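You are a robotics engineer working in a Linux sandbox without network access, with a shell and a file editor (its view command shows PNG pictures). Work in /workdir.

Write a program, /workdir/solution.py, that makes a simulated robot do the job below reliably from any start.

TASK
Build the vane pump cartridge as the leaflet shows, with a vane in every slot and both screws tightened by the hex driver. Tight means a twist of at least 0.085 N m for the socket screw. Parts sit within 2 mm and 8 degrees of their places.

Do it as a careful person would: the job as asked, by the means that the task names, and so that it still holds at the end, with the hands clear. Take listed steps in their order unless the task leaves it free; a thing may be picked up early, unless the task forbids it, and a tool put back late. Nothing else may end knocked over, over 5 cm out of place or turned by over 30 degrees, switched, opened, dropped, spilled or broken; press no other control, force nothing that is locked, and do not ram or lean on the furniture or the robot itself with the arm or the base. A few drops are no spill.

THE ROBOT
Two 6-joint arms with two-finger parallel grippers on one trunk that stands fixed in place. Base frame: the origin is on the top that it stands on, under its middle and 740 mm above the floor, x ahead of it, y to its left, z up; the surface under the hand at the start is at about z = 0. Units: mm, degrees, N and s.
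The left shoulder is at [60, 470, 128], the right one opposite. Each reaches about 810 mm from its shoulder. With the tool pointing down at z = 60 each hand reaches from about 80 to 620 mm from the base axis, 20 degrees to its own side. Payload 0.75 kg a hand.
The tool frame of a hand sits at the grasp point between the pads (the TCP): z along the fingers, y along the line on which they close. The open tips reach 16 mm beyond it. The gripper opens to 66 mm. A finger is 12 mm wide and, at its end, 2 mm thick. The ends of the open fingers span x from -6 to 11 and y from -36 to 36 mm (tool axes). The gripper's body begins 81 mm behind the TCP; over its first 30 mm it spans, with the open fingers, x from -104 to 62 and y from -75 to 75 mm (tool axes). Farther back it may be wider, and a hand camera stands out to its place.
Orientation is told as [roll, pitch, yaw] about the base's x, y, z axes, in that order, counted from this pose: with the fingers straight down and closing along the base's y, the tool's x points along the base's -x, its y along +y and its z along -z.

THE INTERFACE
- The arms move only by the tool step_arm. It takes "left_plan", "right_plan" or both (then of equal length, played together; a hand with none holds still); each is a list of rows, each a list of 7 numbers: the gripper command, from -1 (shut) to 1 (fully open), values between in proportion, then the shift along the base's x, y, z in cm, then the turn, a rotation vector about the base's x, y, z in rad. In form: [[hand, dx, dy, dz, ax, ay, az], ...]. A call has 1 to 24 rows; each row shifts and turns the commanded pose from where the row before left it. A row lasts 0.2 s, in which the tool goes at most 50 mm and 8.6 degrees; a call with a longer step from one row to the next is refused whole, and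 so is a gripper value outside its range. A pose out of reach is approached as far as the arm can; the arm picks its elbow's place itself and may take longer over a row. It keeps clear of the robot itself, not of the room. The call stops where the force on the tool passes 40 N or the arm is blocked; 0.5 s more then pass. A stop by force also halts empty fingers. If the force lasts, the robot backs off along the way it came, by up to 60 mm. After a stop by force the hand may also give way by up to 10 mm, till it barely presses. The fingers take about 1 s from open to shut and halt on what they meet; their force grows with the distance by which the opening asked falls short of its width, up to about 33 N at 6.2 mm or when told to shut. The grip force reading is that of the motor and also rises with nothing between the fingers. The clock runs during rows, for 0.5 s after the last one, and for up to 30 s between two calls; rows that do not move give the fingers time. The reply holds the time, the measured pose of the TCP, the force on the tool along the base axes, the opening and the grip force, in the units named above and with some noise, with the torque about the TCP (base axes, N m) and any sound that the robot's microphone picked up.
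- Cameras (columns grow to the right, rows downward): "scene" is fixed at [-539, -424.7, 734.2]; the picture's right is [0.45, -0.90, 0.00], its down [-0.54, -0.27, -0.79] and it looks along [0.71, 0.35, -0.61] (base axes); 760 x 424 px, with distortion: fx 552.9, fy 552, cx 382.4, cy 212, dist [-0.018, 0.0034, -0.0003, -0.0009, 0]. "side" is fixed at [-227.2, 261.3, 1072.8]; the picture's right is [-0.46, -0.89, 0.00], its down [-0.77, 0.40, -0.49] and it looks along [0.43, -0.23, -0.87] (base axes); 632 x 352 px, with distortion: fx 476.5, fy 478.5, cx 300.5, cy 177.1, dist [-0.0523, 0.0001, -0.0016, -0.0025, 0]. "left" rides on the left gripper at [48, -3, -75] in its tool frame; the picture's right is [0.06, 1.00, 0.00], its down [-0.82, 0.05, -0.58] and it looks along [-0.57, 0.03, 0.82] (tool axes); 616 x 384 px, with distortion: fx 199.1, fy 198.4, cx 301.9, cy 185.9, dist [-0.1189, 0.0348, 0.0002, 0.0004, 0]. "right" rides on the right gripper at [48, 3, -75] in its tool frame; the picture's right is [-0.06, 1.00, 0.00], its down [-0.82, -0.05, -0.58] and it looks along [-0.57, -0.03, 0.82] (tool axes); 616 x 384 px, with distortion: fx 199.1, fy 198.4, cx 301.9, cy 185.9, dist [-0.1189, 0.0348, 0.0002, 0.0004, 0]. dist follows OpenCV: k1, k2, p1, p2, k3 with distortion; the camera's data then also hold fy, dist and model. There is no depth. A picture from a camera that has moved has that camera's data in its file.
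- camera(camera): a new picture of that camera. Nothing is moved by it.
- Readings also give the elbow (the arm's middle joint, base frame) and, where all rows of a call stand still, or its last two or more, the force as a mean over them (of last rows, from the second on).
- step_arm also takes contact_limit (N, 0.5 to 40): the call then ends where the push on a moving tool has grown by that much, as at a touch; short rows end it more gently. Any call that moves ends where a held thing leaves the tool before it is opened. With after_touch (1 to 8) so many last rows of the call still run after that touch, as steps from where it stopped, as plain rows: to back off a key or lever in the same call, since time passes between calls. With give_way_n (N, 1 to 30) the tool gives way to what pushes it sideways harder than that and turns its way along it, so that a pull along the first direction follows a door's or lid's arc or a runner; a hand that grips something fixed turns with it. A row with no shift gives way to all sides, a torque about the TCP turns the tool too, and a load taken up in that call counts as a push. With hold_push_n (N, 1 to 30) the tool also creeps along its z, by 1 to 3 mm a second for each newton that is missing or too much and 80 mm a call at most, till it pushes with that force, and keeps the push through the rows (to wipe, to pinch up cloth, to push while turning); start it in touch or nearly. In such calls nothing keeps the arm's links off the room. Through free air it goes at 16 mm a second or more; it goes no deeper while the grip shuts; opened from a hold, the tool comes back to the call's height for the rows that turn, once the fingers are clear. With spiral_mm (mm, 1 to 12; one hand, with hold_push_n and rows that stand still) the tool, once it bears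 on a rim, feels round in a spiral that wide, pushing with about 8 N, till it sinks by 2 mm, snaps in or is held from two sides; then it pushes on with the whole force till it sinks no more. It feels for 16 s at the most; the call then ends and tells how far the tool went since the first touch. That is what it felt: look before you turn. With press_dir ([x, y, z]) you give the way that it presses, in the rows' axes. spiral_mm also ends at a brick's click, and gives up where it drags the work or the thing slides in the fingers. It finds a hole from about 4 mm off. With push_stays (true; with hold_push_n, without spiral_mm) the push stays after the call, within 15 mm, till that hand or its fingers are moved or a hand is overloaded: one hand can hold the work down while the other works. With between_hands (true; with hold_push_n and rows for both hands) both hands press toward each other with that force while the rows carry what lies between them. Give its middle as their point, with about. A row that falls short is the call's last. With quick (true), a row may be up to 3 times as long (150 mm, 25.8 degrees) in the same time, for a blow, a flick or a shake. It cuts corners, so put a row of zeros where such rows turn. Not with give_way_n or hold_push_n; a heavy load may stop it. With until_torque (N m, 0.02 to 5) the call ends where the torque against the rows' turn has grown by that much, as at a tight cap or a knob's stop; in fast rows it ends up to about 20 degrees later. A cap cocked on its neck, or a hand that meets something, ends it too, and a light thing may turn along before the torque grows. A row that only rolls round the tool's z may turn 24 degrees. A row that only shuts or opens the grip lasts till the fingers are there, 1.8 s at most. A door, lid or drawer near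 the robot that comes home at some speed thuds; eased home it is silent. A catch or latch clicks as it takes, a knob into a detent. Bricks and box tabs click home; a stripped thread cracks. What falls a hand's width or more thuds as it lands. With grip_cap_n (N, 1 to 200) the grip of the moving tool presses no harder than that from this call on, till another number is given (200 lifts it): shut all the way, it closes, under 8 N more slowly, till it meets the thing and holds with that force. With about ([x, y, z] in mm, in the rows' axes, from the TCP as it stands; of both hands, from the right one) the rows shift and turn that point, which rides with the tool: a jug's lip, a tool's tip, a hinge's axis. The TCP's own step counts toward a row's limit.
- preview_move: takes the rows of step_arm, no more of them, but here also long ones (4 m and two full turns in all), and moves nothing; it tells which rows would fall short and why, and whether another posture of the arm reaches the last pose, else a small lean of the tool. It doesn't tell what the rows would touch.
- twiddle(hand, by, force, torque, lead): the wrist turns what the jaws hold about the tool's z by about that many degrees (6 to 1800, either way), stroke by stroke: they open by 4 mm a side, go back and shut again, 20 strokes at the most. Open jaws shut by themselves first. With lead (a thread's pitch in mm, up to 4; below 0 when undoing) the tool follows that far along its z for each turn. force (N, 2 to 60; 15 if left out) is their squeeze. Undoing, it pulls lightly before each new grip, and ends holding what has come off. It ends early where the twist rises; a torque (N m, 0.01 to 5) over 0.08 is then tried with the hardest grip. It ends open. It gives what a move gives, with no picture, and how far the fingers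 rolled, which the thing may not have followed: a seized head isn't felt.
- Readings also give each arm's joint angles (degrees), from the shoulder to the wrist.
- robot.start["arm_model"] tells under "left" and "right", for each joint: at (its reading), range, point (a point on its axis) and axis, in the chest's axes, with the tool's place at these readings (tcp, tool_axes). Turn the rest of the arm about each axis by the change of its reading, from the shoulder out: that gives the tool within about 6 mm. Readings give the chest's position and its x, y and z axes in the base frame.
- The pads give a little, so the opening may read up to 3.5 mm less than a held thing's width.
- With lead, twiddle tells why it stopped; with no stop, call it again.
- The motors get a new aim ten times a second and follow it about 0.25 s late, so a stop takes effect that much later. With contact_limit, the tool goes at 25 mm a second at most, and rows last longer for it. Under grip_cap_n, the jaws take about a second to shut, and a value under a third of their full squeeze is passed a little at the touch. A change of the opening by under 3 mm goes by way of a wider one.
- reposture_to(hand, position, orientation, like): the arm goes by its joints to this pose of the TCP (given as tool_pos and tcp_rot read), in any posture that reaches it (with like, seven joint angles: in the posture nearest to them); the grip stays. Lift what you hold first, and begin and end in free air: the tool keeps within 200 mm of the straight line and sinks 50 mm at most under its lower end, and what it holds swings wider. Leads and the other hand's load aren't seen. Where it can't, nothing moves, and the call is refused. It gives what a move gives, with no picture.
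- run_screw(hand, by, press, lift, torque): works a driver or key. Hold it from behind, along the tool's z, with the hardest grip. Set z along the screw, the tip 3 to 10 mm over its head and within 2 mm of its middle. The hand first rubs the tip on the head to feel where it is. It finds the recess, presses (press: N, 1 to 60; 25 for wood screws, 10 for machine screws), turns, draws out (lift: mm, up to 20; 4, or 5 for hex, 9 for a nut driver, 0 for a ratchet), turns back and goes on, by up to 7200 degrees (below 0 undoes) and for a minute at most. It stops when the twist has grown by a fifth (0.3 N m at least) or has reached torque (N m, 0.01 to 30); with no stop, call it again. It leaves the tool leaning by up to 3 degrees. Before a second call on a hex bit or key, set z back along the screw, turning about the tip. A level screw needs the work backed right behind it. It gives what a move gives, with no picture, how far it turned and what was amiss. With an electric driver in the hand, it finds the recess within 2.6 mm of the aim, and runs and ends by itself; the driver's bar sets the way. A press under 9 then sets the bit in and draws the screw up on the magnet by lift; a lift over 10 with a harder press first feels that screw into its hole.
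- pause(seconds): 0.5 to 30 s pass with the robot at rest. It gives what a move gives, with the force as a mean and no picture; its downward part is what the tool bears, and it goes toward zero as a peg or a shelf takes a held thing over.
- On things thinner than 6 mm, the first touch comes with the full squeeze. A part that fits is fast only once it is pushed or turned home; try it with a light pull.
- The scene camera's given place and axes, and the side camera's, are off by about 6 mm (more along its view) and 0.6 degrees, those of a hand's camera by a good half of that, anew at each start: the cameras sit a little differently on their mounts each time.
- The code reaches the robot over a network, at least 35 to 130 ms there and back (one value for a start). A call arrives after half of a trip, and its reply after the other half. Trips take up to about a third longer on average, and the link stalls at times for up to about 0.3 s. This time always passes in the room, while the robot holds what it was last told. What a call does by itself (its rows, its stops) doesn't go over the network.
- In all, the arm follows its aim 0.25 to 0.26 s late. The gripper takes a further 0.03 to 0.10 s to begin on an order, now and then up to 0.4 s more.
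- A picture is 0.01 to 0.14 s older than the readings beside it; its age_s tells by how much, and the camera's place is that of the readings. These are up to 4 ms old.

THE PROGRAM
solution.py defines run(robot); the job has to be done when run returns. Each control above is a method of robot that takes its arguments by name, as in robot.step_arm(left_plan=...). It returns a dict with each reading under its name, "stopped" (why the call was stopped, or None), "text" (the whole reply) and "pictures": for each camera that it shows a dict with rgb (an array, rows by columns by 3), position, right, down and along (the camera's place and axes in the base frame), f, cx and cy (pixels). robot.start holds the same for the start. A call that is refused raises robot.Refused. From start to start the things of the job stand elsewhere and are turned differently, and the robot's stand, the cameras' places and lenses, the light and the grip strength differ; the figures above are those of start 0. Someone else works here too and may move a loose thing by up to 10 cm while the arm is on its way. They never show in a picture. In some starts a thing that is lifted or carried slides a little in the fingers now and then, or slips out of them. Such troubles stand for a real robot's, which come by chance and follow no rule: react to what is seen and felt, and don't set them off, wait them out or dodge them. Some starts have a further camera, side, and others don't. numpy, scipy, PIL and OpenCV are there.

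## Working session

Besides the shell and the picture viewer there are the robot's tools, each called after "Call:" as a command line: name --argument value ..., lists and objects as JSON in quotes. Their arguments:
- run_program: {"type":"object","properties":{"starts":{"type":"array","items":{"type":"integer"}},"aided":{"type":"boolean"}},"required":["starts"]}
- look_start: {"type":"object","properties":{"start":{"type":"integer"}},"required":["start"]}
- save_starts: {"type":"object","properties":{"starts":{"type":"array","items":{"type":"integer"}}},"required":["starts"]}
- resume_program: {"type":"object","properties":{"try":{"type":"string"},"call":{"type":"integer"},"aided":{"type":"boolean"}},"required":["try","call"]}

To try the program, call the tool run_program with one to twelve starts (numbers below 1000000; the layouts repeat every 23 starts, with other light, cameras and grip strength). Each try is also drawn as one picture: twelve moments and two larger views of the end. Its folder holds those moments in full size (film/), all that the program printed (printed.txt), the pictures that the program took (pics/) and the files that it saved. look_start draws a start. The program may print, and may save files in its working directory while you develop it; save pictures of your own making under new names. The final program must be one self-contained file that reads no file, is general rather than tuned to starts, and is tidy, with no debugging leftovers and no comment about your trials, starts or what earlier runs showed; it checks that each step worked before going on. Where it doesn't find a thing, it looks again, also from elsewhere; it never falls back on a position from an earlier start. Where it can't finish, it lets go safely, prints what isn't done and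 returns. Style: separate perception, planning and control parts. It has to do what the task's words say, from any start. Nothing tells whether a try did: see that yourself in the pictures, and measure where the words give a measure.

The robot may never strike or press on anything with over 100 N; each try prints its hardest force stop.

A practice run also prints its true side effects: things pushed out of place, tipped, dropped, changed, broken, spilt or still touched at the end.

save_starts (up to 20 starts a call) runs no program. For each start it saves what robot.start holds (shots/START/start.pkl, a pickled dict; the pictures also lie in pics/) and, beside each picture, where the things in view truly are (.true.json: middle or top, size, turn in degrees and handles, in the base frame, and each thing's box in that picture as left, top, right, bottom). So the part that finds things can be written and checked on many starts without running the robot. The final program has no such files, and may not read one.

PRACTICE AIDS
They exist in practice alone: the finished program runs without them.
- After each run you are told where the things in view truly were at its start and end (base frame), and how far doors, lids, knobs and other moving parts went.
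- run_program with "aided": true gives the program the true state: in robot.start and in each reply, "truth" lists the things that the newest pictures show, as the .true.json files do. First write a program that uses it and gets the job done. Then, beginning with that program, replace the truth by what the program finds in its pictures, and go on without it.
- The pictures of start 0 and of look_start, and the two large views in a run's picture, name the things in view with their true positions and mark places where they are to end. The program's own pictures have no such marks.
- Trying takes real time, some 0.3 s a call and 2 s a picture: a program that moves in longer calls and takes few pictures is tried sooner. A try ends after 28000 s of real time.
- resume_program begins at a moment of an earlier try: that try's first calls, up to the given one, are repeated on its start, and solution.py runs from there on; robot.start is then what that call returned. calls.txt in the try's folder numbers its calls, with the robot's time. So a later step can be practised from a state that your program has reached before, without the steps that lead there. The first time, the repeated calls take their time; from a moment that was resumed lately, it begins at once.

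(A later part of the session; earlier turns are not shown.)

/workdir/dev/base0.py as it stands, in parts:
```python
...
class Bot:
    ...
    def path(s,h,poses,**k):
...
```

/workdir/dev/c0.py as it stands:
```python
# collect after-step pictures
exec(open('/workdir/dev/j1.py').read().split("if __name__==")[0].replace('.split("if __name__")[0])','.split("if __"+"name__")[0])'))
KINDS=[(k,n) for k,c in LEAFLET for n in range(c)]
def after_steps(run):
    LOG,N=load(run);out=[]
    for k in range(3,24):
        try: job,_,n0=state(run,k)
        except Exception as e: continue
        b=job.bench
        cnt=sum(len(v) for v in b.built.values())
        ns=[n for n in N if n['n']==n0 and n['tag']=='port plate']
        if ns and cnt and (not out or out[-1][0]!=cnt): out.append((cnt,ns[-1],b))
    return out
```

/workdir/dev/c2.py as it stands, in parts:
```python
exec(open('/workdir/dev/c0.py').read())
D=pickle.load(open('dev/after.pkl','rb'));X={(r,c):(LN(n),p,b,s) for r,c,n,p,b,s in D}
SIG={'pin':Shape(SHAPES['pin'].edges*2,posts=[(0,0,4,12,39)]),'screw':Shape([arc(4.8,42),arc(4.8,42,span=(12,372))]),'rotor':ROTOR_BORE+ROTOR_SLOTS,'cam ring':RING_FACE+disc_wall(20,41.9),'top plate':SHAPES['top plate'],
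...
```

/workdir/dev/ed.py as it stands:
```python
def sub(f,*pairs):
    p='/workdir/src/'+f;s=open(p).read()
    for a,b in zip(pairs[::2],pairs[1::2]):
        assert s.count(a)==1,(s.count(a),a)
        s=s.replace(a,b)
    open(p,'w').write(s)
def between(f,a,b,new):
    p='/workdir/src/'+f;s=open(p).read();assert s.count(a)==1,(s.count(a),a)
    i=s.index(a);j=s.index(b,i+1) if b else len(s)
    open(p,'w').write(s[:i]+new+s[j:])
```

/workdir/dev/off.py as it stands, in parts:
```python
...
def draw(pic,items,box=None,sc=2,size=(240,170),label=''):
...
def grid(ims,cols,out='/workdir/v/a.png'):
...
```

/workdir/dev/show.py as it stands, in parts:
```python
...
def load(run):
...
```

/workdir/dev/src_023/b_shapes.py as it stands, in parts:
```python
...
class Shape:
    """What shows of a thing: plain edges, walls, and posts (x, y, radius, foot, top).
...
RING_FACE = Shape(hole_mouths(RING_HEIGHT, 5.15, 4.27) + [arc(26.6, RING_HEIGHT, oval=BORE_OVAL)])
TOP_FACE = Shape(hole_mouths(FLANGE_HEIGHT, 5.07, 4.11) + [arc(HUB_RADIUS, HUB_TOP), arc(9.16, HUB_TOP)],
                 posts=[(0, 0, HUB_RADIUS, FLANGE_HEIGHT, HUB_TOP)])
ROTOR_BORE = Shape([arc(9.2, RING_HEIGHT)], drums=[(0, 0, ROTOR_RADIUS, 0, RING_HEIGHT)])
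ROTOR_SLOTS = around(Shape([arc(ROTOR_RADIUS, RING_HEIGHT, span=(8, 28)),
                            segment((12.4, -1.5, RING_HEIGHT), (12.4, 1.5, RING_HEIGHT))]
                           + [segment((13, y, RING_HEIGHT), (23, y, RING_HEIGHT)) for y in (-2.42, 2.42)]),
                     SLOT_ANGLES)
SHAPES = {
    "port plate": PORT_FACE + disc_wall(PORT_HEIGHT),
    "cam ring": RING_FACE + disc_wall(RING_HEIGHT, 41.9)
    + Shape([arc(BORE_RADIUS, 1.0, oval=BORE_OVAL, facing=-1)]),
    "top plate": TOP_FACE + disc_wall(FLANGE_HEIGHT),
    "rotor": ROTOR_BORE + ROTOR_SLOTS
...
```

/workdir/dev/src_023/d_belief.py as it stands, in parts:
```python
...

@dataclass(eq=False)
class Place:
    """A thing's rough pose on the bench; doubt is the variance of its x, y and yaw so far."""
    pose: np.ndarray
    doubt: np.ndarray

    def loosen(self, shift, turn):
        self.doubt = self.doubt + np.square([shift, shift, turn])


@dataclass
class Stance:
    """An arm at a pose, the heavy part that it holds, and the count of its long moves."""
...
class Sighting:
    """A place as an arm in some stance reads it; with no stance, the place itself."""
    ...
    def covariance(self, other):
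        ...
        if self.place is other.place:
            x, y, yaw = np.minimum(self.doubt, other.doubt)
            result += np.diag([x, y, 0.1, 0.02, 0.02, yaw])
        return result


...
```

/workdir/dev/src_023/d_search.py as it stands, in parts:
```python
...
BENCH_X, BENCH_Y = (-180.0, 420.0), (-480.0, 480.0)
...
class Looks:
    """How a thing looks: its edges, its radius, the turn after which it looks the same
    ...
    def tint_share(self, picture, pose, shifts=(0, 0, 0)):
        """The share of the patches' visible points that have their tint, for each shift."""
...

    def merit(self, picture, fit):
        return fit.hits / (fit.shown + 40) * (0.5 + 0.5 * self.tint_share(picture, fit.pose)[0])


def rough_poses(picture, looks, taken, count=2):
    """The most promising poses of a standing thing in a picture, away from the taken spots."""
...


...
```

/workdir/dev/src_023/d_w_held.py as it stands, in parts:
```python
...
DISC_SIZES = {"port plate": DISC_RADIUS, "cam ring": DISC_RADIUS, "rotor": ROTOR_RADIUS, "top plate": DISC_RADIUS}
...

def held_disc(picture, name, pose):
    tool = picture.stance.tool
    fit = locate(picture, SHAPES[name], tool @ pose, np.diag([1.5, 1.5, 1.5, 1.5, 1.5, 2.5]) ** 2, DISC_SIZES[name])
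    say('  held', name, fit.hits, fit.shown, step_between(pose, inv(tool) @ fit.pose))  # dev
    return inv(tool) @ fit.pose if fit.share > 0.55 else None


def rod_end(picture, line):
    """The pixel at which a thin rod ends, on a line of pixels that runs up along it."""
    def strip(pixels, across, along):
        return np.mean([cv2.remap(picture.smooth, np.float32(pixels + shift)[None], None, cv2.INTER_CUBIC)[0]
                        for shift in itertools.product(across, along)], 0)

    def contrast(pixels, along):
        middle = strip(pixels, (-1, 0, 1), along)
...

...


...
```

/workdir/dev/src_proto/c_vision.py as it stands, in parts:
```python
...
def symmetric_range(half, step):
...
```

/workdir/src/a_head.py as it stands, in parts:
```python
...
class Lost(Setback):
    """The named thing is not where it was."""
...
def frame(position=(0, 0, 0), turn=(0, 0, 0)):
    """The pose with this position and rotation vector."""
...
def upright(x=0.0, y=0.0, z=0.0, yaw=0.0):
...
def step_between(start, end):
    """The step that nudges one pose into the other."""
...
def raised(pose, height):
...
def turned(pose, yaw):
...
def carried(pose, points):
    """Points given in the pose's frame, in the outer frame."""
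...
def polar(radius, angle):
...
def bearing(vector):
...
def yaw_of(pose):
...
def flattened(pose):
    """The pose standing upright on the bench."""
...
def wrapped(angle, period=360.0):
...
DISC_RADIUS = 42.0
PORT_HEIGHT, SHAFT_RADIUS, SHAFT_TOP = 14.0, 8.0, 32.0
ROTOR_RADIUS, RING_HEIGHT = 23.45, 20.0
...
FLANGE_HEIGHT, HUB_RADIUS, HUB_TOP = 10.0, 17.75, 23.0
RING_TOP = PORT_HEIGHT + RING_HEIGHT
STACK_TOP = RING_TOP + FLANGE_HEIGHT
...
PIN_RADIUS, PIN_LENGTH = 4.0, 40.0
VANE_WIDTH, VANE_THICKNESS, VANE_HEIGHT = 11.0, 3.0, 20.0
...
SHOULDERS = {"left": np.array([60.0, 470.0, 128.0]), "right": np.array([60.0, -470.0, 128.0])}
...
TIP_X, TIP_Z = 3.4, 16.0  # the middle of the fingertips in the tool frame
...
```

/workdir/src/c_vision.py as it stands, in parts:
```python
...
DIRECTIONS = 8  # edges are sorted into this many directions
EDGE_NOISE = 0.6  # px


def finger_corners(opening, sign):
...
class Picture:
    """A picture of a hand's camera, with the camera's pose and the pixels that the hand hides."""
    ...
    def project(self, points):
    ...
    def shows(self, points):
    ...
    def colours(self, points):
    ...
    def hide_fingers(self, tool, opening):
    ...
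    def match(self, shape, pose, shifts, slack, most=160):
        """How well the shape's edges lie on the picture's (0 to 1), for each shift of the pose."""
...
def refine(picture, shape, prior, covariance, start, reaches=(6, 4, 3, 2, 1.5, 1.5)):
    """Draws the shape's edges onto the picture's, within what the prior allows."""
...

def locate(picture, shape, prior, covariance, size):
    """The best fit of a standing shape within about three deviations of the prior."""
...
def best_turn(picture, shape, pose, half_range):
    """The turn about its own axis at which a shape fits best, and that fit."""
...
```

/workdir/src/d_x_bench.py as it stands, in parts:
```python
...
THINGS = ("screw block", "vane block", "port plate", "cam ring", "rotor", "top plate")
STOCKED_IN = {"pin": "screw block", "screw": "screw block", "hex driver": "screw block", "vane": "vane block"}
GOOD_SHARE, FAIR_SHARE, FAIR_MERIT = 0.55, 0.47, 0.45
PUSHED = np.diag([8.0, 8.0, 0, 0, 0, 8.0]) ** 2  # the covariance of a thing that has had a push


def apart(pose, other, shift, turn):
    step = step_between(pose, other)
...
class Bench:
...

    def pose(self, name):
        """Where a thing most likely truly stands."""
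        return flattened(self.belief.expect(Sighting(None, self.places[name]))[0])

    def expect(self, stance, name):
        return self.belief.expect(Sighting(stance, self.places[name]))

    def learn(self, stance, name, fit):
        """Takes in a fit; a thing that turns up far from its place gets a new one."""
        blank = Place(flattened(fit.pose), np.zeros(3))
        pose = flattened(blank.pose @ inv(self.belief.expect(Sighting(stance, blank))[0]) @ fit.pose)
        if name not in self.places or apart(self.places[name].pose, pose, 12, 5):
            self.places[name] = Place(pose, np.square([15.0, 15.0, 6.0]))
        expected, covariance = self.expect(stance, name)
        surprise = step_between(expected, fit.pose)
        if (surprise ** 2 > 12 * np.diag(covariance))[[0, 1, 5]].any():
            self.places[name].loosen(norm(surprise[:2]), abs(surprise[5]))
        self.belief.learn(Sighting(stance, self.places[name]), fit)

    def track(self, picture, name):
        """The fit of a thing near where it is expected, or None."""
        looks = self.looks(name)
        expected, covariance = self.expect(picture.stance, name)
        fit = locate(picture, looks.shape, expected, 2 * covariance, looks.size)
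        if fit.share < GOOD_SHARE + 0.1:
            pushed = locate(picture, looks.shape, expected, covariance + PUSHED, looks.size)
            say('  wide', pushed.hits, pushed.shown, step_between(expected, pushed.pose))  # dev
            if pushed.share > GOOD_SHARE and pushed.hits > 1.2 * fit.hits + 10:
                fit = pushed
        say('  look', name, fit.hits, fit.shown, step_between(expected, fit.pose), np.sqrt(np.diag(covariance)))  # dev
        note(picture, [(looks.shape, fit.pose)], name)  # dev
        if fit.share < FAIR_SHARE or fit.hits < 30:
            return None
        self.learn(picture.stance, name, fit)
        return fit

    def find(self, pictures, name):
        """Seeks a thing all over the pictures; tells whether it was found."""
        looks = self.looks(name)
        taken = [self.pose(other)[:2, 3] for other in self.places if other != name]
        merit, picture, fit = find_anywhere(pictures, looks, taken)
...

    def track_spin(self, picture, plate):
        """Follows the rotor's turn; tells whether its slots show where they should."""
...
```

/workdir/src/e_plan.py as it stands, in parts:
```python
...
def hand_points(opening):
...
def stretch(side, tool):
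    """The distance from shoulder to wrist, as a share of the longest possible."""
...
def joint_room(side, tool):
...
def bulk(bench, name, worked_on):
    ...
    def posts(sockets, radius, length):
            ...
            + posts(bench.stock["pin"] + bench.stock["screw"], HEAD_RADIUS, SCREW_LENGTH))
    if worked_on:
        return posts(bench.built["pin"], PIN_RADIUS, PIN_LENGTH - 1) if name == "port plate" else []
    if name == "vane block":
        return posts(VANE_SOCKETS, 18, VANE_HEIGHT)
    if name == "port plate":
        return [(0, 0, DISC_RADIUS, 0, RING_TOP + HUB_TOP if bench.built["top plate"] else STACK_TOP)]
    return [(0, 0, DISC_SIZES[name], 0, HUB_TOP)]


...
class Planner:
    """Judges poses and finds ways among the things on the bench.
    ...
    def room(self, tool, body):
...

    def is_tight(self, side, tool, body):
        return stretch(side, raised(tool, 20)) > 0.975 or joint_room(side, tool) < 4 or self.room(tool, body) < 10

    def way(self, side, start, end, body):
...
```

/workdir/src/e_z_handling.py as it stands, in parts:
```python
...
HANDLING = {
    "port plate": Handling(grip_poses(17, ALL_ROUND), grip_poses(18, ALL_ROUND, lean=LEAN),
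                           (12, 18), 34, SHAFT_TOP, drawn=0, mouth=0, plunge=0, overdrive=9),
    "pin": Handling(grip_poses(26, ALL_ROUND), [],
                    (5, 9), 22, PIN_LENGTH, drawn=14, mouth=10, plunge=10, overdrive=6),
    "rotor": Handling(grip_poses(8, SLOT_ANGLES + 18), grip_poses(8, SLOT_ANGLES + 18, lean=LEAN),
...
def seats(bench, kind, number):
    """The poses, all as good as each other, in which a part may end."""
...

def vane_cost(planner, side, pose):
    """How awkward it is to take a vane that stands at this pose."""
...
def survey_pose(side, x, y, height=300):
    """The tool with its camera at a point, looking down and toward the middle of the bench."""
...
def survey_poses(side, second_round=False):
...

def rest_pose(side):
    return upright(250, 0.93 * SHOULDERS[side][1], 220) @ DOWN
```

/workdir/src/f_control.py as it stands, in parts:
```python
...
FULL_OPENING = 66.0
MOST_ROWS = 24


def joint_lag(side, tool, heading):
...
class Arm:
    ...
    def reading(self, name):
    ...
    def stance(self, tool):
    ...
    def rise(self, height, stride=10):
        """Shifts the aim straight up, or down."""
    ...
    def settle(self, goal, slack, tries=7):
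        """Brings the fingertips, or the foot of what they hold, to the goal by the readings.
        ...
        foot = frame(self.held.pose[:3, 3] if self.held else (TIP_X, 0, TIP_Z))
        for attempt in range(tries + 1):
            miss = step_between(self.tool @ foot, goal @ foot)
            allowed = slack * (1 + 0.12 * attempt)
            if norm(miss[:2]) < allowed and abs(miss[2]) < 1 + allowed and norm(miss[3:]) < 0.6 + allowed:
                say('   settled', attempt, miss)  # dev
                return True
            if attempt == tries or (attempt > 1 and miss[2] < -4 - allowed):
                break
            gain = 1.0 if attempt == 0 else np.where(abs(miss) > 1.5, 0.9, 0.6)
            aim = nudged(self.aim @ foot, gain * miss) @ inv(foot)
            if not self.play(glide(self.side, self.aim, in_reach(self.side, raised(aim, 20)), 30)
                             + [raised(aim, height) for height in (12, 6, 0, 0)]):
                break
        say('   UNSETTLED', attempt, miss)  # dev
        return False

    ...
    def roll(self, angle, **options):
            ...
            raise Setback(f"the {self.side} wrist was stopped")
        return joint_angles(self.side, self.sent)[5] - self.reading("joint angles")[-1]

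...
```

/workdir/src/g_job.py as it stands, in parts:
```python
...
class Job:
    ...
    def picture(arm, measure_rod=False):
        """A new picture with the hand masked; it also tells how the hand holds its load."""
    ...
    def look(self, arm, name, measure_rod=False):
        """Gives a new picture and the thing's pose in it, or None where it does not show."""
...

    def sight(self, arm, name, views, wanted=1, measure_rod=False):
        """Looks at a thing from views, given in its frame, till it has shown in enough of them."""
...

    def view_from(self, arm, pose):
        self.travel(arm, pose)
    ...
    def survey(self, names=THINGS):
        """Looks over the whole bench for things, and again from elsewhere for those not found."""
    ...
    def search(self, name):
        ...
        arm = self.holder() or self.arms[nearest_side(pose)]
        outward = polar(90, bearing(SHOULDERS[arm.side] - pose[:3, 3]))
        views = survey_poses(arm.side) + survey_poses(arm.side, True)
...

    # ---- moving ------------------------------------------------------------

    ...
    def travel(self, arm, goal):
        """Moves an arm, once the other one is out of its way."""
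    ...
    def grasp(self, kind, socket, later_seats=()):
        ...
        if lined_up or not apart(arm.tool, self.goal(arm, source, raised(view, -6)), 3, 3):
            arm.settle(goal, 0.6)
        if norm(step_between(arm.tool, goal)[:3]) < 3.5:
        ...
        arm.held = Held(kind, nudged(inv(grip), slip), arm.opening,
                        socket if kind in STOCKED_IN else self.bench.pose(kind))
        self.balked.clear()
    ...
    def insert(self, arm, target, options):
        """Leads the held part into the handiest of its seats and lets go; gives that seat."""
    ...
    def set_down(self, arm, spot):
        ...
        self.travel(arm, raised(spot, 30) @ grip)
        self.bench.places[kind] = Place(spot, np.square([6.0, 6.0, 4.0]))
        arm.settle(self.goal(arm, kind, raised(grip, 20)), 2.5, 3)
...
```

```bash
cd /workdir; cp -r src dev/src_027; cat > /tmp/e.py <<'E'
import sys;sys.path.insert(0,'/workdir/dev')
from ed import *
sub('c_vision.py','EDGE_NOISE = 0.6  # px\n','EDGE_NOISE = 0.6  # px\nFINE_SHARE, GOOD_SHARE, FAIR_SHARE = 0.65, 0.55, 0.47  # of a fitted shape\'s samples that lie on edges\n')
between('d_w_held.py','def held_disc','def rod_end','''def held_disc(picture, name, pose):
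    """A disc is sought where it was, then wherever it can have slid or tipped to in the fingers."""
    tool, shape, pads = picture.stance.tool, SHAPES[name], frame((TIP_X, 0, TIP_Z - 5))
    covariance = np.diag([1.5, 1.5, 1.5, 1.5, 1.5, 2.5]) ** 2
    fit = locate(picture, shape, tool @ pose, covariance, DISC_SIZES[name])
    if fit.share < FINE_SHARE:
        guesses = [tool @ pads @ frame((0, 0, slide), (0, tip, 0)) @ inv(pads) @ pose
                   for slide in (-4, 0, 4, 8) for tip in symmetric_range(28, 7)]
        fit = better(fit, [refine(picture, shape, guess, 2 * covariance, guess) for guess in guesses])
    say('  held', name, fit.hits, fit.shown, step_between(pose, inv(tool) @ fit.pose))  # dev
    return inv(tool) @ fit.pose if fit.share > GOOD_SHARE else None


''')
sub('c_vision.py','def locate(picture','''def better(fit, rivals):
    """The fit, unless one of its rivals is clearly better."""
    rival = max(rivals, key=lambda rival: rival.hits)
    return rival if rival.share > GOOD_SHARE and rival.hits > 1.12 * fit.hits + 8 else fit


def locate(picture''')
sub('d_x_bench.py','GOOD_SHARE, FAIR_SHARE, FAIR_MERIT = 0.55, 0.47, 0.45','FAIR_MERIT = 0.45')
E
python3 /tmp/e.py; cat > dev/h1.py <<'E'
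exec(open('/workdir/dev/c0.py').read())
for run,lo,hi in (('027s14',140,215),('027s21',512,560)):
    LOG,N=load(run);prev=None
    for n in N:
        if lo<=n['n']<=hi and n['held'] and n['held']['name'] in DISC_SIZES:
            d=dict(n['data']);d['rgb']=cv2.imread(n['file'])[...,::-1]
            p=Picture(d,n['camera'],Stance(**n['stance']));p.hide_fingers(n['tool'],n['opening'])
            if prev is None: prev=n['held']['pose']
            t=time.time();print(n['n'],end='');r=held_disc(p,n['held']['name'],prev)
            if r is not None: prev=r
            tr=[t_ for t_ in n['truth'] if t_['name']==n['held']['name']]
            print('        %.1fs'%(time.time()-t),'tilt %.1f'%np.degrees(np.arccos((n['tool']@prev)[2,2])),[t_.get('tilt') for t_ in tr])
E
python3 dev/h1.py | paste - - | sed -E 's/ +/ /g'
```

```text
142 held cam ring 134 192 [ 0.01 -0.01 -0.02 -0.09 -0.1 0.25]	 0.1s tilt 4.5 [1]
151 held cam ring 138 192 [ 1.74 -0.12 -0.78 0.92 8.67 1.21]	 0.5s tilt 10.6 [8]
155 held cam ring 150 192 [-0.02 -0.04 0.3 -0.05 -0.19 0.13]	 0.1s tilt 10.7 [8]
159 held cam ring 143 192 [ 0.09 0.06 -0.01 -0.19 0.09 0.03]	 0.1s tilt 11.1 [8]
169 held cam ring 136 192 [-0.08 -0.06 -0.22 0.48 -0.28 -0.19]	 0.1s tilt 10.3 [8]
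173 held cam ring 147 192 [-0.04 0.01 0.36 -0.4 -0.23 0.25]	 0.1s tilt 10.1 [7]
176 held cam ring 142 191 [-0.01 0.03 0.05 -0.06 -0.22 -0.05]	 0.1s tilt 10.3 [8]
183 held cam ring 147 190 [ 0.36 -0.19 -1.47 1.91 3.63 0.39]	 0.1s tilt 13.5 [12]
186 held cam ring 149 193 [ 0.06 0.19 1.33 -1.65 -1.51 0.59]	 0.1s tilt 12.2 [10]
189 held cam ring 146 195 [ 0.07 0.06 0.01 -0.23 0.14 -0.01]	 0.1s tilt 12.6 [10]
197 held cam ring 137 192 [ 0.86 0.04 -1.18 0.93 6.06 0.71]	 0.1s tilt 18.3 [16]
200 held cam ring 159 192 [-0.08 0.01 0.41 -0.28 -0.52 -0.02]	 0.1s tilt 17.9 [16]
202 held cam ring 157 193 [ 0.08 0.05 -0. -0.12 0.02 0.17]	 0.1s tilt 18.1 [15]
214 held cam ring 139 191 [ 0.22 -0.05 -0.78 0.83 2.67 0.34]	 0.1s tilt 20.5 [18]
516 held top plate 143 223 [ 0.11 0.01 5.82 0.25 -0.99 -0.86]	 0.6s tilt 2.6 [1]
518 held top plate 159 221 [-0.07 0. 0.15 -0.05 -0.11 2.79]	 0.1s tilt 2.9 [1]
531 held top plate 142 221 [-0.36 0.04 0.1 0.05 -1.44 -0.27]	 0.5s tilt 2.5 [0]
534 held top plate 143 220 [-0.07 -0.06 -0.04 -0.57 -0.41 -1.87]	 0.5s tilt 1.3 [1]
536 held top plate 141 220 [ 0.05 0.03 0.1 0.36 0.35 -0.06]	 0.7s tilt 2.0 [1]
544 held top plate 146 218 [-0.36 0.02 -0.1 0.12 -0.99 0.09]	 0.1s tilt 2.7 [0]
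547 held top plate 142 218 [-0. -0.02 0.06 0.06 -0.17 -0.22]	 0.6s tilt 2.1 [1]
549 held top plate 154 217 [-0. 0.01 0.04 0.33 -0.1 0.14]	 0.1s tilt 2.6 [0]
559 held top plate 154 215 [-0.29 0.01 -0.09 -0.44 -0.83 2. ]	 0.1s tilt 2.2 [1]
```

```bash
cd /workdir; cat runs/02[37]_*/said.txt | grep " look " | python3 -c "
import sys,re,numpy as np
R={}
for l in sys.stdin:
    m=re.match(r'\s*\d+\s+look ([a-z ]+) (\d+) (\d+) \[(.*)\] \[(.*)\]',l);n,h,s=m[1],int(m[2]),int(m[3])
    d,sd=np.array(m[4].split(),float),np.array(m[5].split(),float)
    R.setdefault(n,[]).append(np.r_[h/(s+5),(abs(d)-3*sd)[2:5]])
np.set_printoptions(precision=2,suppress=True)
for n,v in R.items():
    v=np.array(v);g=v[v[:,0]>.47];print(n,len(v),len(g),'share',np.percentile(v[:,0],[1,5,25,50]),'excess',np.sort(g[:,1])[-3:],np.sort(g[:,2:].max(1))[-3:])
"
```

```text
screw block 120 120 share [0.71 0.76 0.82 0.86] excess [-1.13 -0.74  1.12] [-0.46 -0.31 -0.24]
vane block 237 237 share [0.78 0.83 0.9  0.92] excess [-0.87 -0.76  0.86] [-0.52 -0.37 -0.32]
port plate 1103 1091 share [0.32 0.62 0.72 0.79] excess [0.27 1.78 1.87] [-0.15 -0.11 -0.11]
cam ring 70 69 share [0.48 0.69 0.75 0.78] excess [0.16 0.88 1.67] [-0.29 -0.29 -0.2 ]
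rotor 58 56 share [0.23 0.65 0.76 0.81] excess [-0.53 -0.43 -0.03] [-0.4  -0.27 -0.24]
top plate 63 62 share [0.51 0.58 0.68 0.74] excess [-0.59 -0.44  0.11] [-0.35 -0.21 -0.18]
```

```bash
cd /workdir; cat > /tmp/e.py <<'E'
import sys;sys.path.insert(0,'/workdir/dev')
from ed import *
between('d_belief.py','@dataclass(eq=False)','    def loosen','''@dataclass(eq=False)
class Place:
    """A thing's rough pose; doubt is the variance of its position and of its turn so far.

    It stands flat on the bench, unless it has fallen.
    """
    pose: np.ndarray
    doubt: np.ndarray = field(default_factory=lambda: np.square([15.0, 6.0]))
    fallen: bool = False

''')
sub('d_belief.py','np.square([shift, shift, turn])','np.square([shift, turn])',
'''            x, y, yaw = np.minimum(self.doubt, other.doubt)
            result += np.diag([x, y, 0.1, 0.02, 0.02, yaw])
''','''            variance = np.repeat(np.minimum(self.doubt, other.doubt), 3)
            if not self.place.fallen:
                variance[2:5] = 0.1, 0.02, 0.02
            result += np.diag(variance)
''')
between('d_search.py','def rough_poses',None,'''def distinct(guesses, count, spacing):
    """The best of the (score, pose) guesses that lie apart."""
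    chosen = []
    for score, pose in sorted(guesses, key=lambda guess: -guess[0]):
        if len(chosen) < count and all(norm((pose - other)[:3, 2:] * (DISC_RADIUS, 1)) > spacing for _, other in chosen):
            chosen.append((score, pose))
    return chosen


def rough_poses(picture, looks, taken):
    """The most promising poses of a standing thing in a picture, away from the taken spots."""
    tile = 60.0
    shifts = np.array(list(itertools.product(*[symmetric_range(tile / 2, 4)] * 2, [0])))
    turns = np.arange(0, looks.period, 6 if looks.size > DISC_RADIUS else looks.period / 3)
    guesses = []
    for x, y in itertools.product(np.arange(*BENCH_X, tile) + tile / 2, np.arange(*BENCH_Y, tile) + tile / 2):
        if norm(picture.camera[:2, 3] - (x, y)) > max(1.15 * picture.camera[2, 3], 220):
            continue
        near = shifts[picture.shows(shifts + (x, y, 10))]
        for spot in taken:
            near = near[norm(near[:, :2] + (x, y) - spot, axis=1) > DISC_RADIUS]
        for turn in turns if len(near) else ():
            guesses += looks.guesses(picture, upright(x, y, 0, turn), near)
    return distinct(guesses, 2, 30)


def rightly_turned(picture, looks, fit, covariance):
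    """A disc's rim fits at any turn; this is the fit at the turn where its holes agree too."""
    start = best_turn(picture, looks.shape, fit.pose, looks.period / 2)[1].pose
    return refine(picture, looks.shape, start, covariance, start, (3, 2, 1.5, 1.5))


def best_of(looks, rough, spread):
    """The best fit that one of the rough (picture, pose) leads to, as (merit, picture, fit)."""
    covariance = np.diag([*spread, 3 if looks.size > DISC_RADIUS else looks.period / 6]) ** 2
    found = [(0.0, None, None)]
    for picture, pose in rough:
        fits = [locate(picture, looks.shape, turned(pose, turn), covariance, looks.size)
                for turn in np.arange(0, looks.period, 180)]
        if looks.size <= DISC_RADIUS:
            fits.append(rightly_turned(picture, looks, fits[0], covariance))
        found += [(looks.merit(picture, fit), picture, fit) for fit in fits]
    return max(found, key=lambda candidate: candidate[0])


def find_standing(pictures, looks, taken):
    rough = sorted(((score, picture, pose) for picture in pictures
                    for score, pose in rough_poses(picture, looks, taken)), key=lambda guess: -guess[0])
    return best_of(looks, [guess[1:] for guess in rough[:6]], (3, 3, 6, 2.5, 2.5))


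def find_fallen(picture, looks, spot):
    """Seeks a disc near a spot, where it may lie on other things or lean against them."""
    shifts = np.array(list(itertools.product(*[symmetric_range(66, 4)] * 2, range(0, 49, 12))))
    tilts = [(0, 0)] + [polar(lean, way) for lean in (15, 30) for way in range(0, 360, 900 // lean)]
    guesses = [guess for tilt in tilts for turn in np.arange(3) * looks.period / 3
               for guess in looks.guesses(picture, frame((*spot, 0), (*tilt, 0)) @ upright(yaw=turn), shifts)]
    return best_of(looks, [(picture, pose) for _, pose in distinct(guesses, 14, 8)], (3, 3, 10, 10, 10))


''')
sub('d_search.py','''    def merit(self''','''    def guesses(self, picture, pose, shifts):
        """The best (score, shifted pose), in a list that is empty if the tints are wrong everywhere."""
        tints = self.tint_share(picture, pose, shifts)
        shifts, tints = shifts[tints > 0.4], tints[tints > 0.4]
        if not len(shifts):
            return []
        scores = picture.match(self.shape, pose, shifts, slack=4, most=70) * (1 + tints)
        return [(scores.max(), frame(shifts[scores.argmax()]) @ pose)]

    def merit(self''')
between('d_x_bench.py','    def pose(self','    def track_spin','''    def pose(self, name):
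        """Where a thing most likely truly is."""
        pose = self.belief.expect(Sighting(None, self.places[name]))[0]
        return pose if self.has_fallen(name) else flattened(pose)

    def has_fallen(self, name):
        return name in self.places and self.places[name].fallen

    def expect(self, stance, name):
        return self.belief.expect(Sighting(stance, self.places[name]))

    def learn(self, stance, name, fit):
        """Takes in a fit; a thing that turns up far from its place gets a new one."""
        blank, fallen = Place(flattened(fit.pose), np.zeros(2)), self.has_fallen(name)
        pose = blank.pose @ inv(self.belief.expect(Sighting(stance, blank))[0]) @ fit.pose
        if fallen or name not in self.places or apart(self.places[name].pose, flattened(pose), 12, 5):
            self.places[name] = Place(pose if fallen else flattened(pose), fallen=fallen)
        expected, covariance = self.expect(stance, name)
        surprise = step_between(expected, fit.pose)
        if (surprise ** 2 > 12 * np.diag(covariance))[[0, 1, 5]].any():
            self.places[name].loosen(norm(surprise[:2]), abs(surprise[5]))
        self.belief.learn(Sighting(stance, self.places[name]), fit)

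    def track(self, picture, name):
        """The fit of a thing near where it is expected, or None."""
        looks = self.looks(name)
        expected, covariance = self.expect(picture.stance, name)
        fit = locate(picture, looks.shape, expected, 2 * covariance, looks.size)
        if fit.share < FINE_SHARE:
            fit = better(fit, [locate(picture, looks.shape, expected, covariance + PUSHED, looks.size)])
        if looks.size == DISC_RADIUS:
            fit = better(fit, [rightly_turned(picture, looks, fit, covariance)])
        say('  look', name, fit.hits, fit.shown, step_between(expected, fit.pose), np.sqrt(np.diag(covariance)))  # dev
        note(picture, [(looks.shape, fit.pose)], name)  # dev
        excess = abs(step_between(expected, fit.pose)) - 3 * np.sqrt(np.diag(covariance))
        if fit.share < FAIR_SHARE or fit.hits < 30 or ((excess[2:5] > UNSEATED).any() and not self.has_fallen(name)):
            return None
        self.learn(picture.stance, name, fit)
        return fit

    def find(self, pictures, name):
        """Seeks a thing all over the pictures; tells whether it was found."""
        looks = self.looks(name)
        if self.has_fallen(name):
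            merit, picture, fit = find_fallen(pictures[0], looks, self.pose(name)[:2, 3])
        else:
            taken = [self.pose(other)[:2, 3] for other in self.places if other != name]
            merit, picture, fit = find_standing(pictures, looks, taken)
        say('  find', name, round(merit, 2), fit and (fit.hits, fit.shown, fit.pose[:3, 3], fit.pose[:2, 2], round(yaw_of(fit.pose))))  # dev
        if fit and self.has_fallen(name): note(picture, [(looks.shape, fit.pose)], 'fallen')  # dev
        if merit < FAIR_MERIT:
            return False
        if name in self.places:
            turn = yaw_of(self.places[name].pose) - yaw_of(fit.pose)
            fit.pose = fit.pose @ upright(yaw=turn - wrapped(turn, looks.period))
        self.learn(picture.stance, name, fit)
        for other in pictures:
            if other is not picture and other.shows(fit.pose[:3, 3]) and norm((other.camera - fit.pose)[:2, 3]) < 260:
                self.track(other, name)
        if not self.has_fallen(name):
            self.homes[name] = self.pose(name)
        return True

''')
sub('d_x_bench.py','def apart','''UNSEATED = (2.5, 0.8, 0.8)  # a thing that is this much higher or more tilted than it can be does not lie flat
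TELLTALES = {"pin": Shape(2 * SHAPES["pin"].edges, posts=SHAPES["pin"].posts),
             "screw": Shape(2 * SHAPES["screw"].edges), "rotor": ROTOR_BORE + ROTOR_SLOTS,
             "cam ring": RING_FACE, "top plate": TOP_FACE}


def shows_at(picture, kind, pose):
    """Tells whether a part is seen at this pose. A slot with no vane in it is dark."""
    if kind == "vane":
        def tone(y):
            return np.median(picture.colours(carried(pose, [(x, y, VANE_HEIGHT) for x in range(-3, 4)]))[:, 2])
        return max(map(tone, (-0.5, 0, 0.5))) > 0.55 * min(map(tone, (-4, 4)))
    covariance = np.diag([0.5, 0.5, 0.7, 0.5, 0.5, 0.5]) ** 2
    return refine(picture, TELLTALES[kind], pose, covariance, pose, (3, 2, 1.5, 1.5)).share > 0.4


def apart''','# the covariance of a thing that has had a push\n\n\n','# the covariance of a thing that has had a push\n')
E
python3 /tmp/e.py; cat > dev/c3.py <<'E'
exec(open('/workdir/dev/c0.py').read())
D=pickle.load(open('dev/after.pkl','rb'));X={(r,c):(LN(n),p,b,s) for r,c,n,p,b,s in D}
def val(picture,kind,pose):
    if kind=='vane':
        def tone(y): return np.median(picture.colours(carried(pose, [(x, y, VANE_HEIGHT) for x in range(-3, 4)]))[:, 2])
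        return max(map(tone, (-0.5, 0, 0.5)))/min(map(tone, (-4, 4)))
    return refine(picture, TELLTALES[kind], pose, np.diag([0.5, 0.5, 0.7, 0.5, 0.5, 0.5]) ** 2, pose, (3, 2, 1.5, 1.5)).share
R={}
for (r,c),(n,p,b,s) in X.items():
    kind,num=KINDS[c-1];seat=b[kind][num];pic=n['pic']
    if kind=='rotor': seat=upright(z=14,yaw=s)
    if kind=='vane':
        class B: spin=s
        for j in range(10): R.setdefault((kind,int(j<=num)),[]).append(val(pic,kind,p@seats(B,kind,j)[0]))
        continue
    R.setdefault((kind,1),[]).append(val(pic,kind,p@seat))
    if (r,c-1) in X: m=X[r,c-1];R.setdefault((kind,0),[]).append(val(m[0]['pic'],kind,m[1]@seat))
for k,v in sorted(R.items()): print(k,len(v),np.percentile(v,[0,2,10,50,90,98,100]))
# twin test
import os
T={}
for d in sorted(glob.glob('runs/027_*')):
    LOG,N=load(os.path.basename(d).replace('_start','s'))
    for n in [n for n in N if n['tag'] in ('cam ring','top plate')]+[n for n in N if n['tag']=='port plate'][::4]:
        pic=n['pic'];sh,po=n['items'][0];L=Looks(sh,42,180,[]);cov=np.diag([2,2,1,.4,.4,2])**2
        f=refine(pic,sh,po,cov,po,(2,1.5));g=better(f,[rightly_turned(pic,L,f,cov)])
        w=po@upright(yaw=75);f2=refine(pic,sh,w,cov,w,(3,2,1.5));g2=better(f2,[rightly_turned(pic,L,f2,cov)])
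        T.setdefault((n['tag'],n['camera'][2,3]>250),[]).append((g is not f,g2 is not f2,(f.hits-8)/f2.hits))
        if g is not f: print(d,n['n'],n['tag'],f.hits,g.hits,yaw_of(inv(f.pose)@g.pose))
for k,v in T.items(): v=np.array(v);print(k,len(v),v[:,:2].mean(0),np.percentile(v[:,2],[0,10,50]))
E
python3 dev/c3.py
```

```text
('cam ring', 0) 19 [0.14 0.14 0.14 0.18 0.21 0.24 0.24]
('cam ring', 1) 19 [0.51 0.55 0.64 0.72 0.84 0.87 0.88]
('pin', 0) 20 [0.21 0.21 0.24 0.32 0.49 0.61 0.64]
('pin', 1) 40 [0.42 0.5  0.52 0.66 0.76 0.84 0.86]
('rotor', 0) 20 [0.1  0.11 0.11 0.15 0.19 0.24 0.25]
('rotor', 1) 20 [0.65 0.67 0.71 0.74 0.81 0.82 0.82]
('screw', 0) 12 [0.06 0.07 0.12 0.23 0.29 0.42 0.46]
('screw', 1) 12 [0.4  0.43 0.52 0.74 0.86 0.86 0.86]
('top plate', 0) 6 [0.22 0.22 0.23 0.31 0.37 0.4  0.4 ]
('top plate', 1) 6 [0.55 0.56 0.61 0.69 0.76 0.77 0.78]
('vane', 0) 844 [0.08 0.12 0.15 0.24 0.47 0.72 1.11]
('vane', 1) 976 [0.7  0.79 0.83 0.99 1.51 2.02 2.92]
runs/027_start21 504 top plate 157 188 73.14571267030752
('cam ring', np.True_) 18 [0. 1.] [1.16 1.19 1.31]
('top plate', np.True_) 12 [0.   0.33] [0.99 1.   1.08]
('cam ring', np.False_) 8 [0. 1.] [1.44 1.51 1.61]
('top plate', np.False_) 9 [0.11 0.67] [0.81 1.04 1.15]
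('port plate', np.True_) 28 [0.   0.29] [1.02 1.03 1.09]
('port plate', np.False_) 133 [0.   0.76] [1.02 1.07 1.23]
```

```bash
cd /workdir; cat > dev/c4.py <<'E'
exec(open('/workdir/dev/c3.py').read().split('R={}')[0])
ims=[]
for K in ('pin','screw'):
  L=[]
  for (r,c),(n,p,b,s) in X.items():
    kind,num=KINDS[c-1];seat=b[kind][num]
    if kind==K and (r,c-1) in X: L.append((val(n['pic'],kind,p@seat),r,c,seat))
  L.sort(key=lambda x:x[0])
  for back in (0,1):
    for v,r,c,seat in L[:8]:
        n,p=X[r,c-back][:2];pic=n['pic'];u,w=pic.project(carried(p@seat,(0,0,32))).astype(int);w=max(w,25)
        ims.append(draw(pic,[(TELLTALES[K],p@seat)],(u-25,w-25,u+25,w+25),2.9,label='%.2f'%val(pic,K,p@seat)))
grid(ims,8)
E
python3 dev/c4.py
```

```text
(no output)
```

View /workdir/v/a.png

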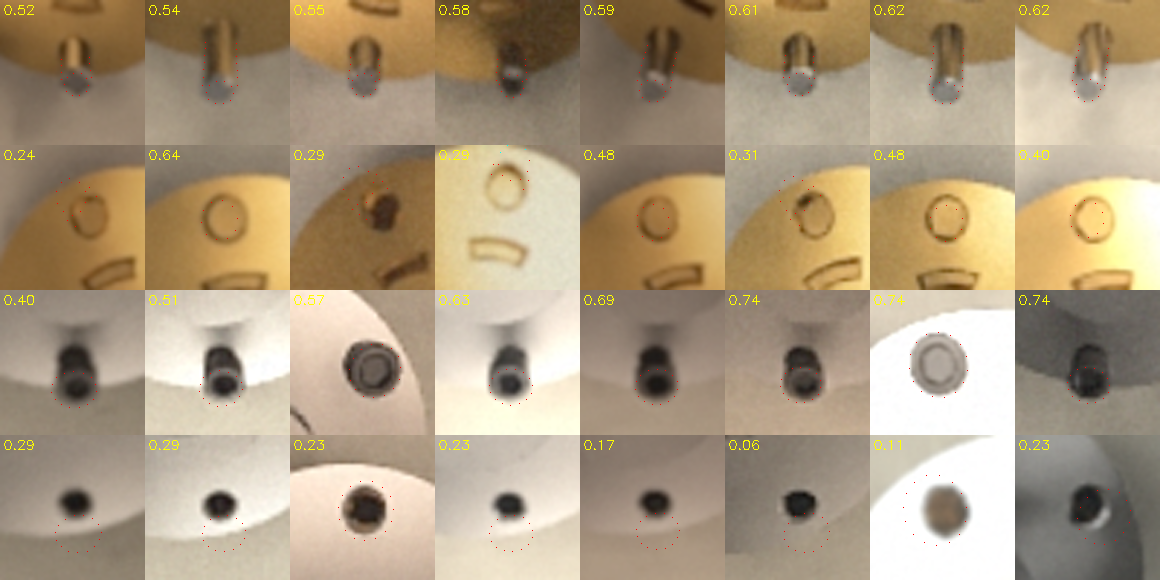

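```bash
cd /workdir; cat > /tmp/e.py <<'E'
import sys;sys.path.insert(0,'/workdir/dev')
from ed import *
sub('c_vision.py','def better(fit, rivals):','def better(fit, rivals, margin=1.12):','> 1.12 * fit.hits','> margin * fit.hits')
sub('d_x_bench.py','''        if looks.size == DISC_RADIUS:
            fit = better(fit, [rightly_turned(picture, looks, fit, covariance)])''','''        if looks.size == DISC_RADIUS and not picture.stance.load:
            fit = better(fit, [rightly_turned(picture, looks, fit, covariance)], margin=1.02)''',
'[0.5, 0.5, 0.7, 0.5, 0.5, 0.5]','[0.8, 0.8, 1.0, 0.5, 0.5, 0.5]','(3, 2, 1.5, 1.5)).share > 0.4','(4, 3, 2, 1.5)).share > 0.4')
sub('e_plan.py','''    if worked_on:
        return posts(bench.built["pin"], PIN_RADIUS, PIN_LENGTH - 1) if name == "port plate" else []
''','''    pins = posts(bench.built["pin"], PIN_RADIUS, PIN_LENGTH - 1)
    if worked_on:
        return pins if name == "port plate" else []
''','''        return [(0, 0, DISC_RADIUS, 0, RING_TOP + HUB_TOP if bench.built["top plate"] else STACK_TOP)]
    return [(0, 0, DISC_SIZES[name], 0, HUB_TOP)]
''','''        layers = {"rotor": (ROTOR_RADIUS, 0, RING_TOP), "cam ring": (DISC_RADIUS, 0, RING_TOP),
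                  "top plate": (DISC_RADIUS, 0, RING_TOP + HUB_TOP)}
        return (pins + [(0, 0, DISC_RADIUS, 0, PORT_HEIGHT), (0, 0, SHAFT_RADIUS, 0, SHAFT_TOP)]
                + [(0, 0, *layer) for kind, layer in layers.items() if bench.built[kind]])
    return [(0, 0, DISC_SIZES[name], 0, HUB_TOP + DISC_SIZES[name] * norm(bench.pose(name)[:2, 2]))]
''','''    def is_tight(self, side, tool, body):
        return stretch(side, raised(tool, 20)) > 0.975 or joint_room(side, tool) < 4 or self.room(tool, body) < 10
''','''    def tightness(self, side, tool, body, loaded=False):
        """Zero for a pose that is easy to look from. A loaded arm stalls if it is nearly straight."""
        if stretch(side, raised(tool, 20)) > 0.975 or joint_room(side, tool) < 4 or self.room(tool, body) < 10:
            return 1.0
        return loaded * max(0.0, stretch(side, tool) - 0.9)
''')
sub('e_z_handling.py','def vane_cost','''def side_views(held):
    """Shifts (back, aside) of a hand that let its camera see past the disc that it holds."""
    if abs(held[1, 3]) < 10:
        return [(30, 70), (30, -70), (5, 70), (5, -70), (55, 45), (55, -45), (60, 0)]
    way = np.sign(held[1, 3])
    return [(30, 70 * way), (55, 45 * way), (5, 70 * way), (60, 0), (30, -70 * way)]


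def press_points(kind):
    """Where a fingertip presses a part home."""
    radius = {"rotor": 17, "cam ring": 34, "top plate": 13}.get(kind, 0)
    return [upright(*polar(radius, angle), HANDLING[kind].height) for angle in ((0, 180, 90, 270) if radius else [0])]


def vane_cost''','def rest_pose','''def search_poses(side, pose, fallen):
    """Views of the place where a thing was: close ones if it fell there, wide ones if it is gone."""
    outward = polar(1, bearing(SHOULDERS[side] - pose[:3, 3]))
    if fallen:
        return [survey_pose(side, *pose[:2, 3] + way * outward, height)
                for way, height in ((30, 200), (70, 220), (30, 260), (60, 300))]
    return sorted(survey_poses(side) + survey_poses(side, True),
                  key=lambda view: norm((view - pose)[:2, 3] - 90 * outward))


def rest_pose''')
sub('f_control.py','''            allowed = slack * (1 + 0.12 * attempt)
''','''            allowed = slack * (1 + 0.1 * attempt)
''','''            if attempt == tries or (attempt > 1 and miss[2] < -4 - allowed):
                break
''','''            propped = (propped + 1) * (miss[2] < -3 - allowed)
            if attempt == tries or propped > 2:
                break
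''','''        for attempt in range(tries + 1):
''','''        propped = 0
        for attempt in range(tries + 1):
''','''np.where(abs(miss) > 1.5, 0.9, 0.6)''','''np.where(abs(miss) > 3, 0.9, 0.7)''','''(12, 6, 0, 0)]):
                break
''','''(12, 6, 0, 0)]):
                self.rise(max(0.0, aim[2, 3] - self.aim[2, 3]) + 12)
                break
''','''self.reading("joint angles")[-1]''','''ROLL_SENSE[self.side] * self.reading("joint angles")[-1]''',
'MOST_ROWS = 24\n','MOST_ROWS = 24\nROLL_SENSE = {"left": -1, "right": 1}  # the left arm\'s joints read as in a mirror\n')
between('g_job.py','    def sight(self','    def view_from','''    def sights(self, arm, name, views, measure_rod=False):
        """Goes through views, given in a thing's frame and easy ones first; yields those that show it."""
        self.bench.places[name].loosen(0.7, 0.7)
        planner, pose, loaded = Planner(self.bench, name), self.bench.pose(name), bool(arm.stance(arm.tool).load)
        tightness = [planner.tightness(arm.side, pose @ view, arm.body, loaded) for view in views]
        for number in np.argsort(tightness, kind="stable")[:3]:
            if tightness[number] > min(tightness) + 0.02:
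                break
            for _ in range(3):
                goal = self.goal(arm, name, views[number])
                if norm((goal - arm.tool)[:3, 3]) > 160 or abs(goal - arm.tool)[2, 3] > 70:
                    self.travel(arm, raised(goal, 14))
                arm.settle(goal, 2.5, 3)
                seen = self.look(arm, name, measure_rod)
                if not seen or not apart(goal, self.goal(arm, name, views[number]), 6, 3):
                    break
            if seen:
                yield seen

    def sight(self, arm, name, views, wanted=1, measure_rod=False):
        """Looks at a thing till it has shown in enough of the views."""
        if not list(itertools.islice(self.sights(arm, name, views, measure_rod), wanted)):
            raise Lost(name)

''')
between('g_job.py','        outward = polar(90','    # ---- moving','''        planner, views = Planner(self.bench), search_poses(arm.side, pose, self.bench.has_fallen(name))
        for view in sorted(views, key=lambda view: planner.tightness(arm.side, view, hand_points(FULL_OPENING)))[:2]:
            if self.bench.find([self.view_from(arm, view)], name):
                return
        if self.bench.has_fallen(name):
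            self.bench.places[name] = Place(flattened(pose))
        self.survey([name])

''')
sub('g_job.py','socket if kind in STOCKED_IN else self.bench.pose(kind))','socket if kind in STOCKED_IN else self.bench.homes[kind])',
'''        self.bench.places[kind] = Place(spot, np.square([6.0, 6.0, 4.0]))''','''        self.bench.places[kind] = Place(spot, np.square([6.0, 4.0]))''',
'''Place(spot, np.square([6.0, 6.0, 4.0]))''','''Place(spot, np.square([6.0, 4.0]))''',
'arm.settle(goal, 0.6)','arm.settle(goal, 0.6, 12)')
E
python3 /tmp/e.py
```

```text
(no output)
```

```bash
cd /workdir; for d in runs/02[1237]_*; do [ -f $d/said.txt ] && grep -E "LOST|moved" $d/said.txt | head -3 | sed -E 's/ +/ /g' | cut -c1-100 | sed "s/^/${d##*/} /"; done; cat > dev/mv.py <<'E'
exec(open('/workdir/dev/c0.py').read())
for d in sorted(glob.glob('runs/%s_*'%sys.argv[1])):
    try: LOG,_=pickle.load(open(d+'/log.pkl','rb'))
    except Exception: continue
    last={}
    for n,name,k,q in LOG:
        for t in q.get('truth',[]):
            if t['name'] in THINGS or 'block' in t['name']:
                c=np.array(t['centre'],float)
                if t['name'] in last:
                    m,c0,y0=last[t['name']]
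                    held=any(norm(np.array(q[s+'_tool_pos'])-c)<60 and q[s+'_grip_force']>10 for s in ('left','right')) if 'left_tool_pos' in q else False
                    if norm((c-c0)[:2])>9 and abs(c[2]-c0[2])<1 and c[2]<25 and not held: print(d[5:],m,n,t['name'],c0,c,y0,t['yaw'])
                last[t['name']]=(n,c,t['yaw'])
E
python3 dev/mv.py '02[1237]'
```

```text
023_start0  402 LOST port plate
023_start1  321 LOST port plate
023_start10  361 LOST port plate
023_start11  127 SETBACK the cam ring has been moved
023_start11  403 LOST port plate
023_start11  431 LOST port plate
023_start4  405 LOST port plate
023_start5  333 LOST port plate
023_start5  340 SETBACK the port plate has been moved
023_start6  94 LOST rotor
023_start7  382 LOST port plate
023_start8  376 LOST port plate
023_start9  377 LOST port plate
023_start11 124 125 cam ring [  49. -142.   10.] [  -5. -143.   10.] -86.0 -89.0
023_start11 125 126 cam ring [  -5. -143.   10.] [ -36. -143.   10.] -89.0 -89.0
027_start21 154 185 vane block [  48. -261.    5.] [  77. -207.    5.] -65.0 -66.0
```

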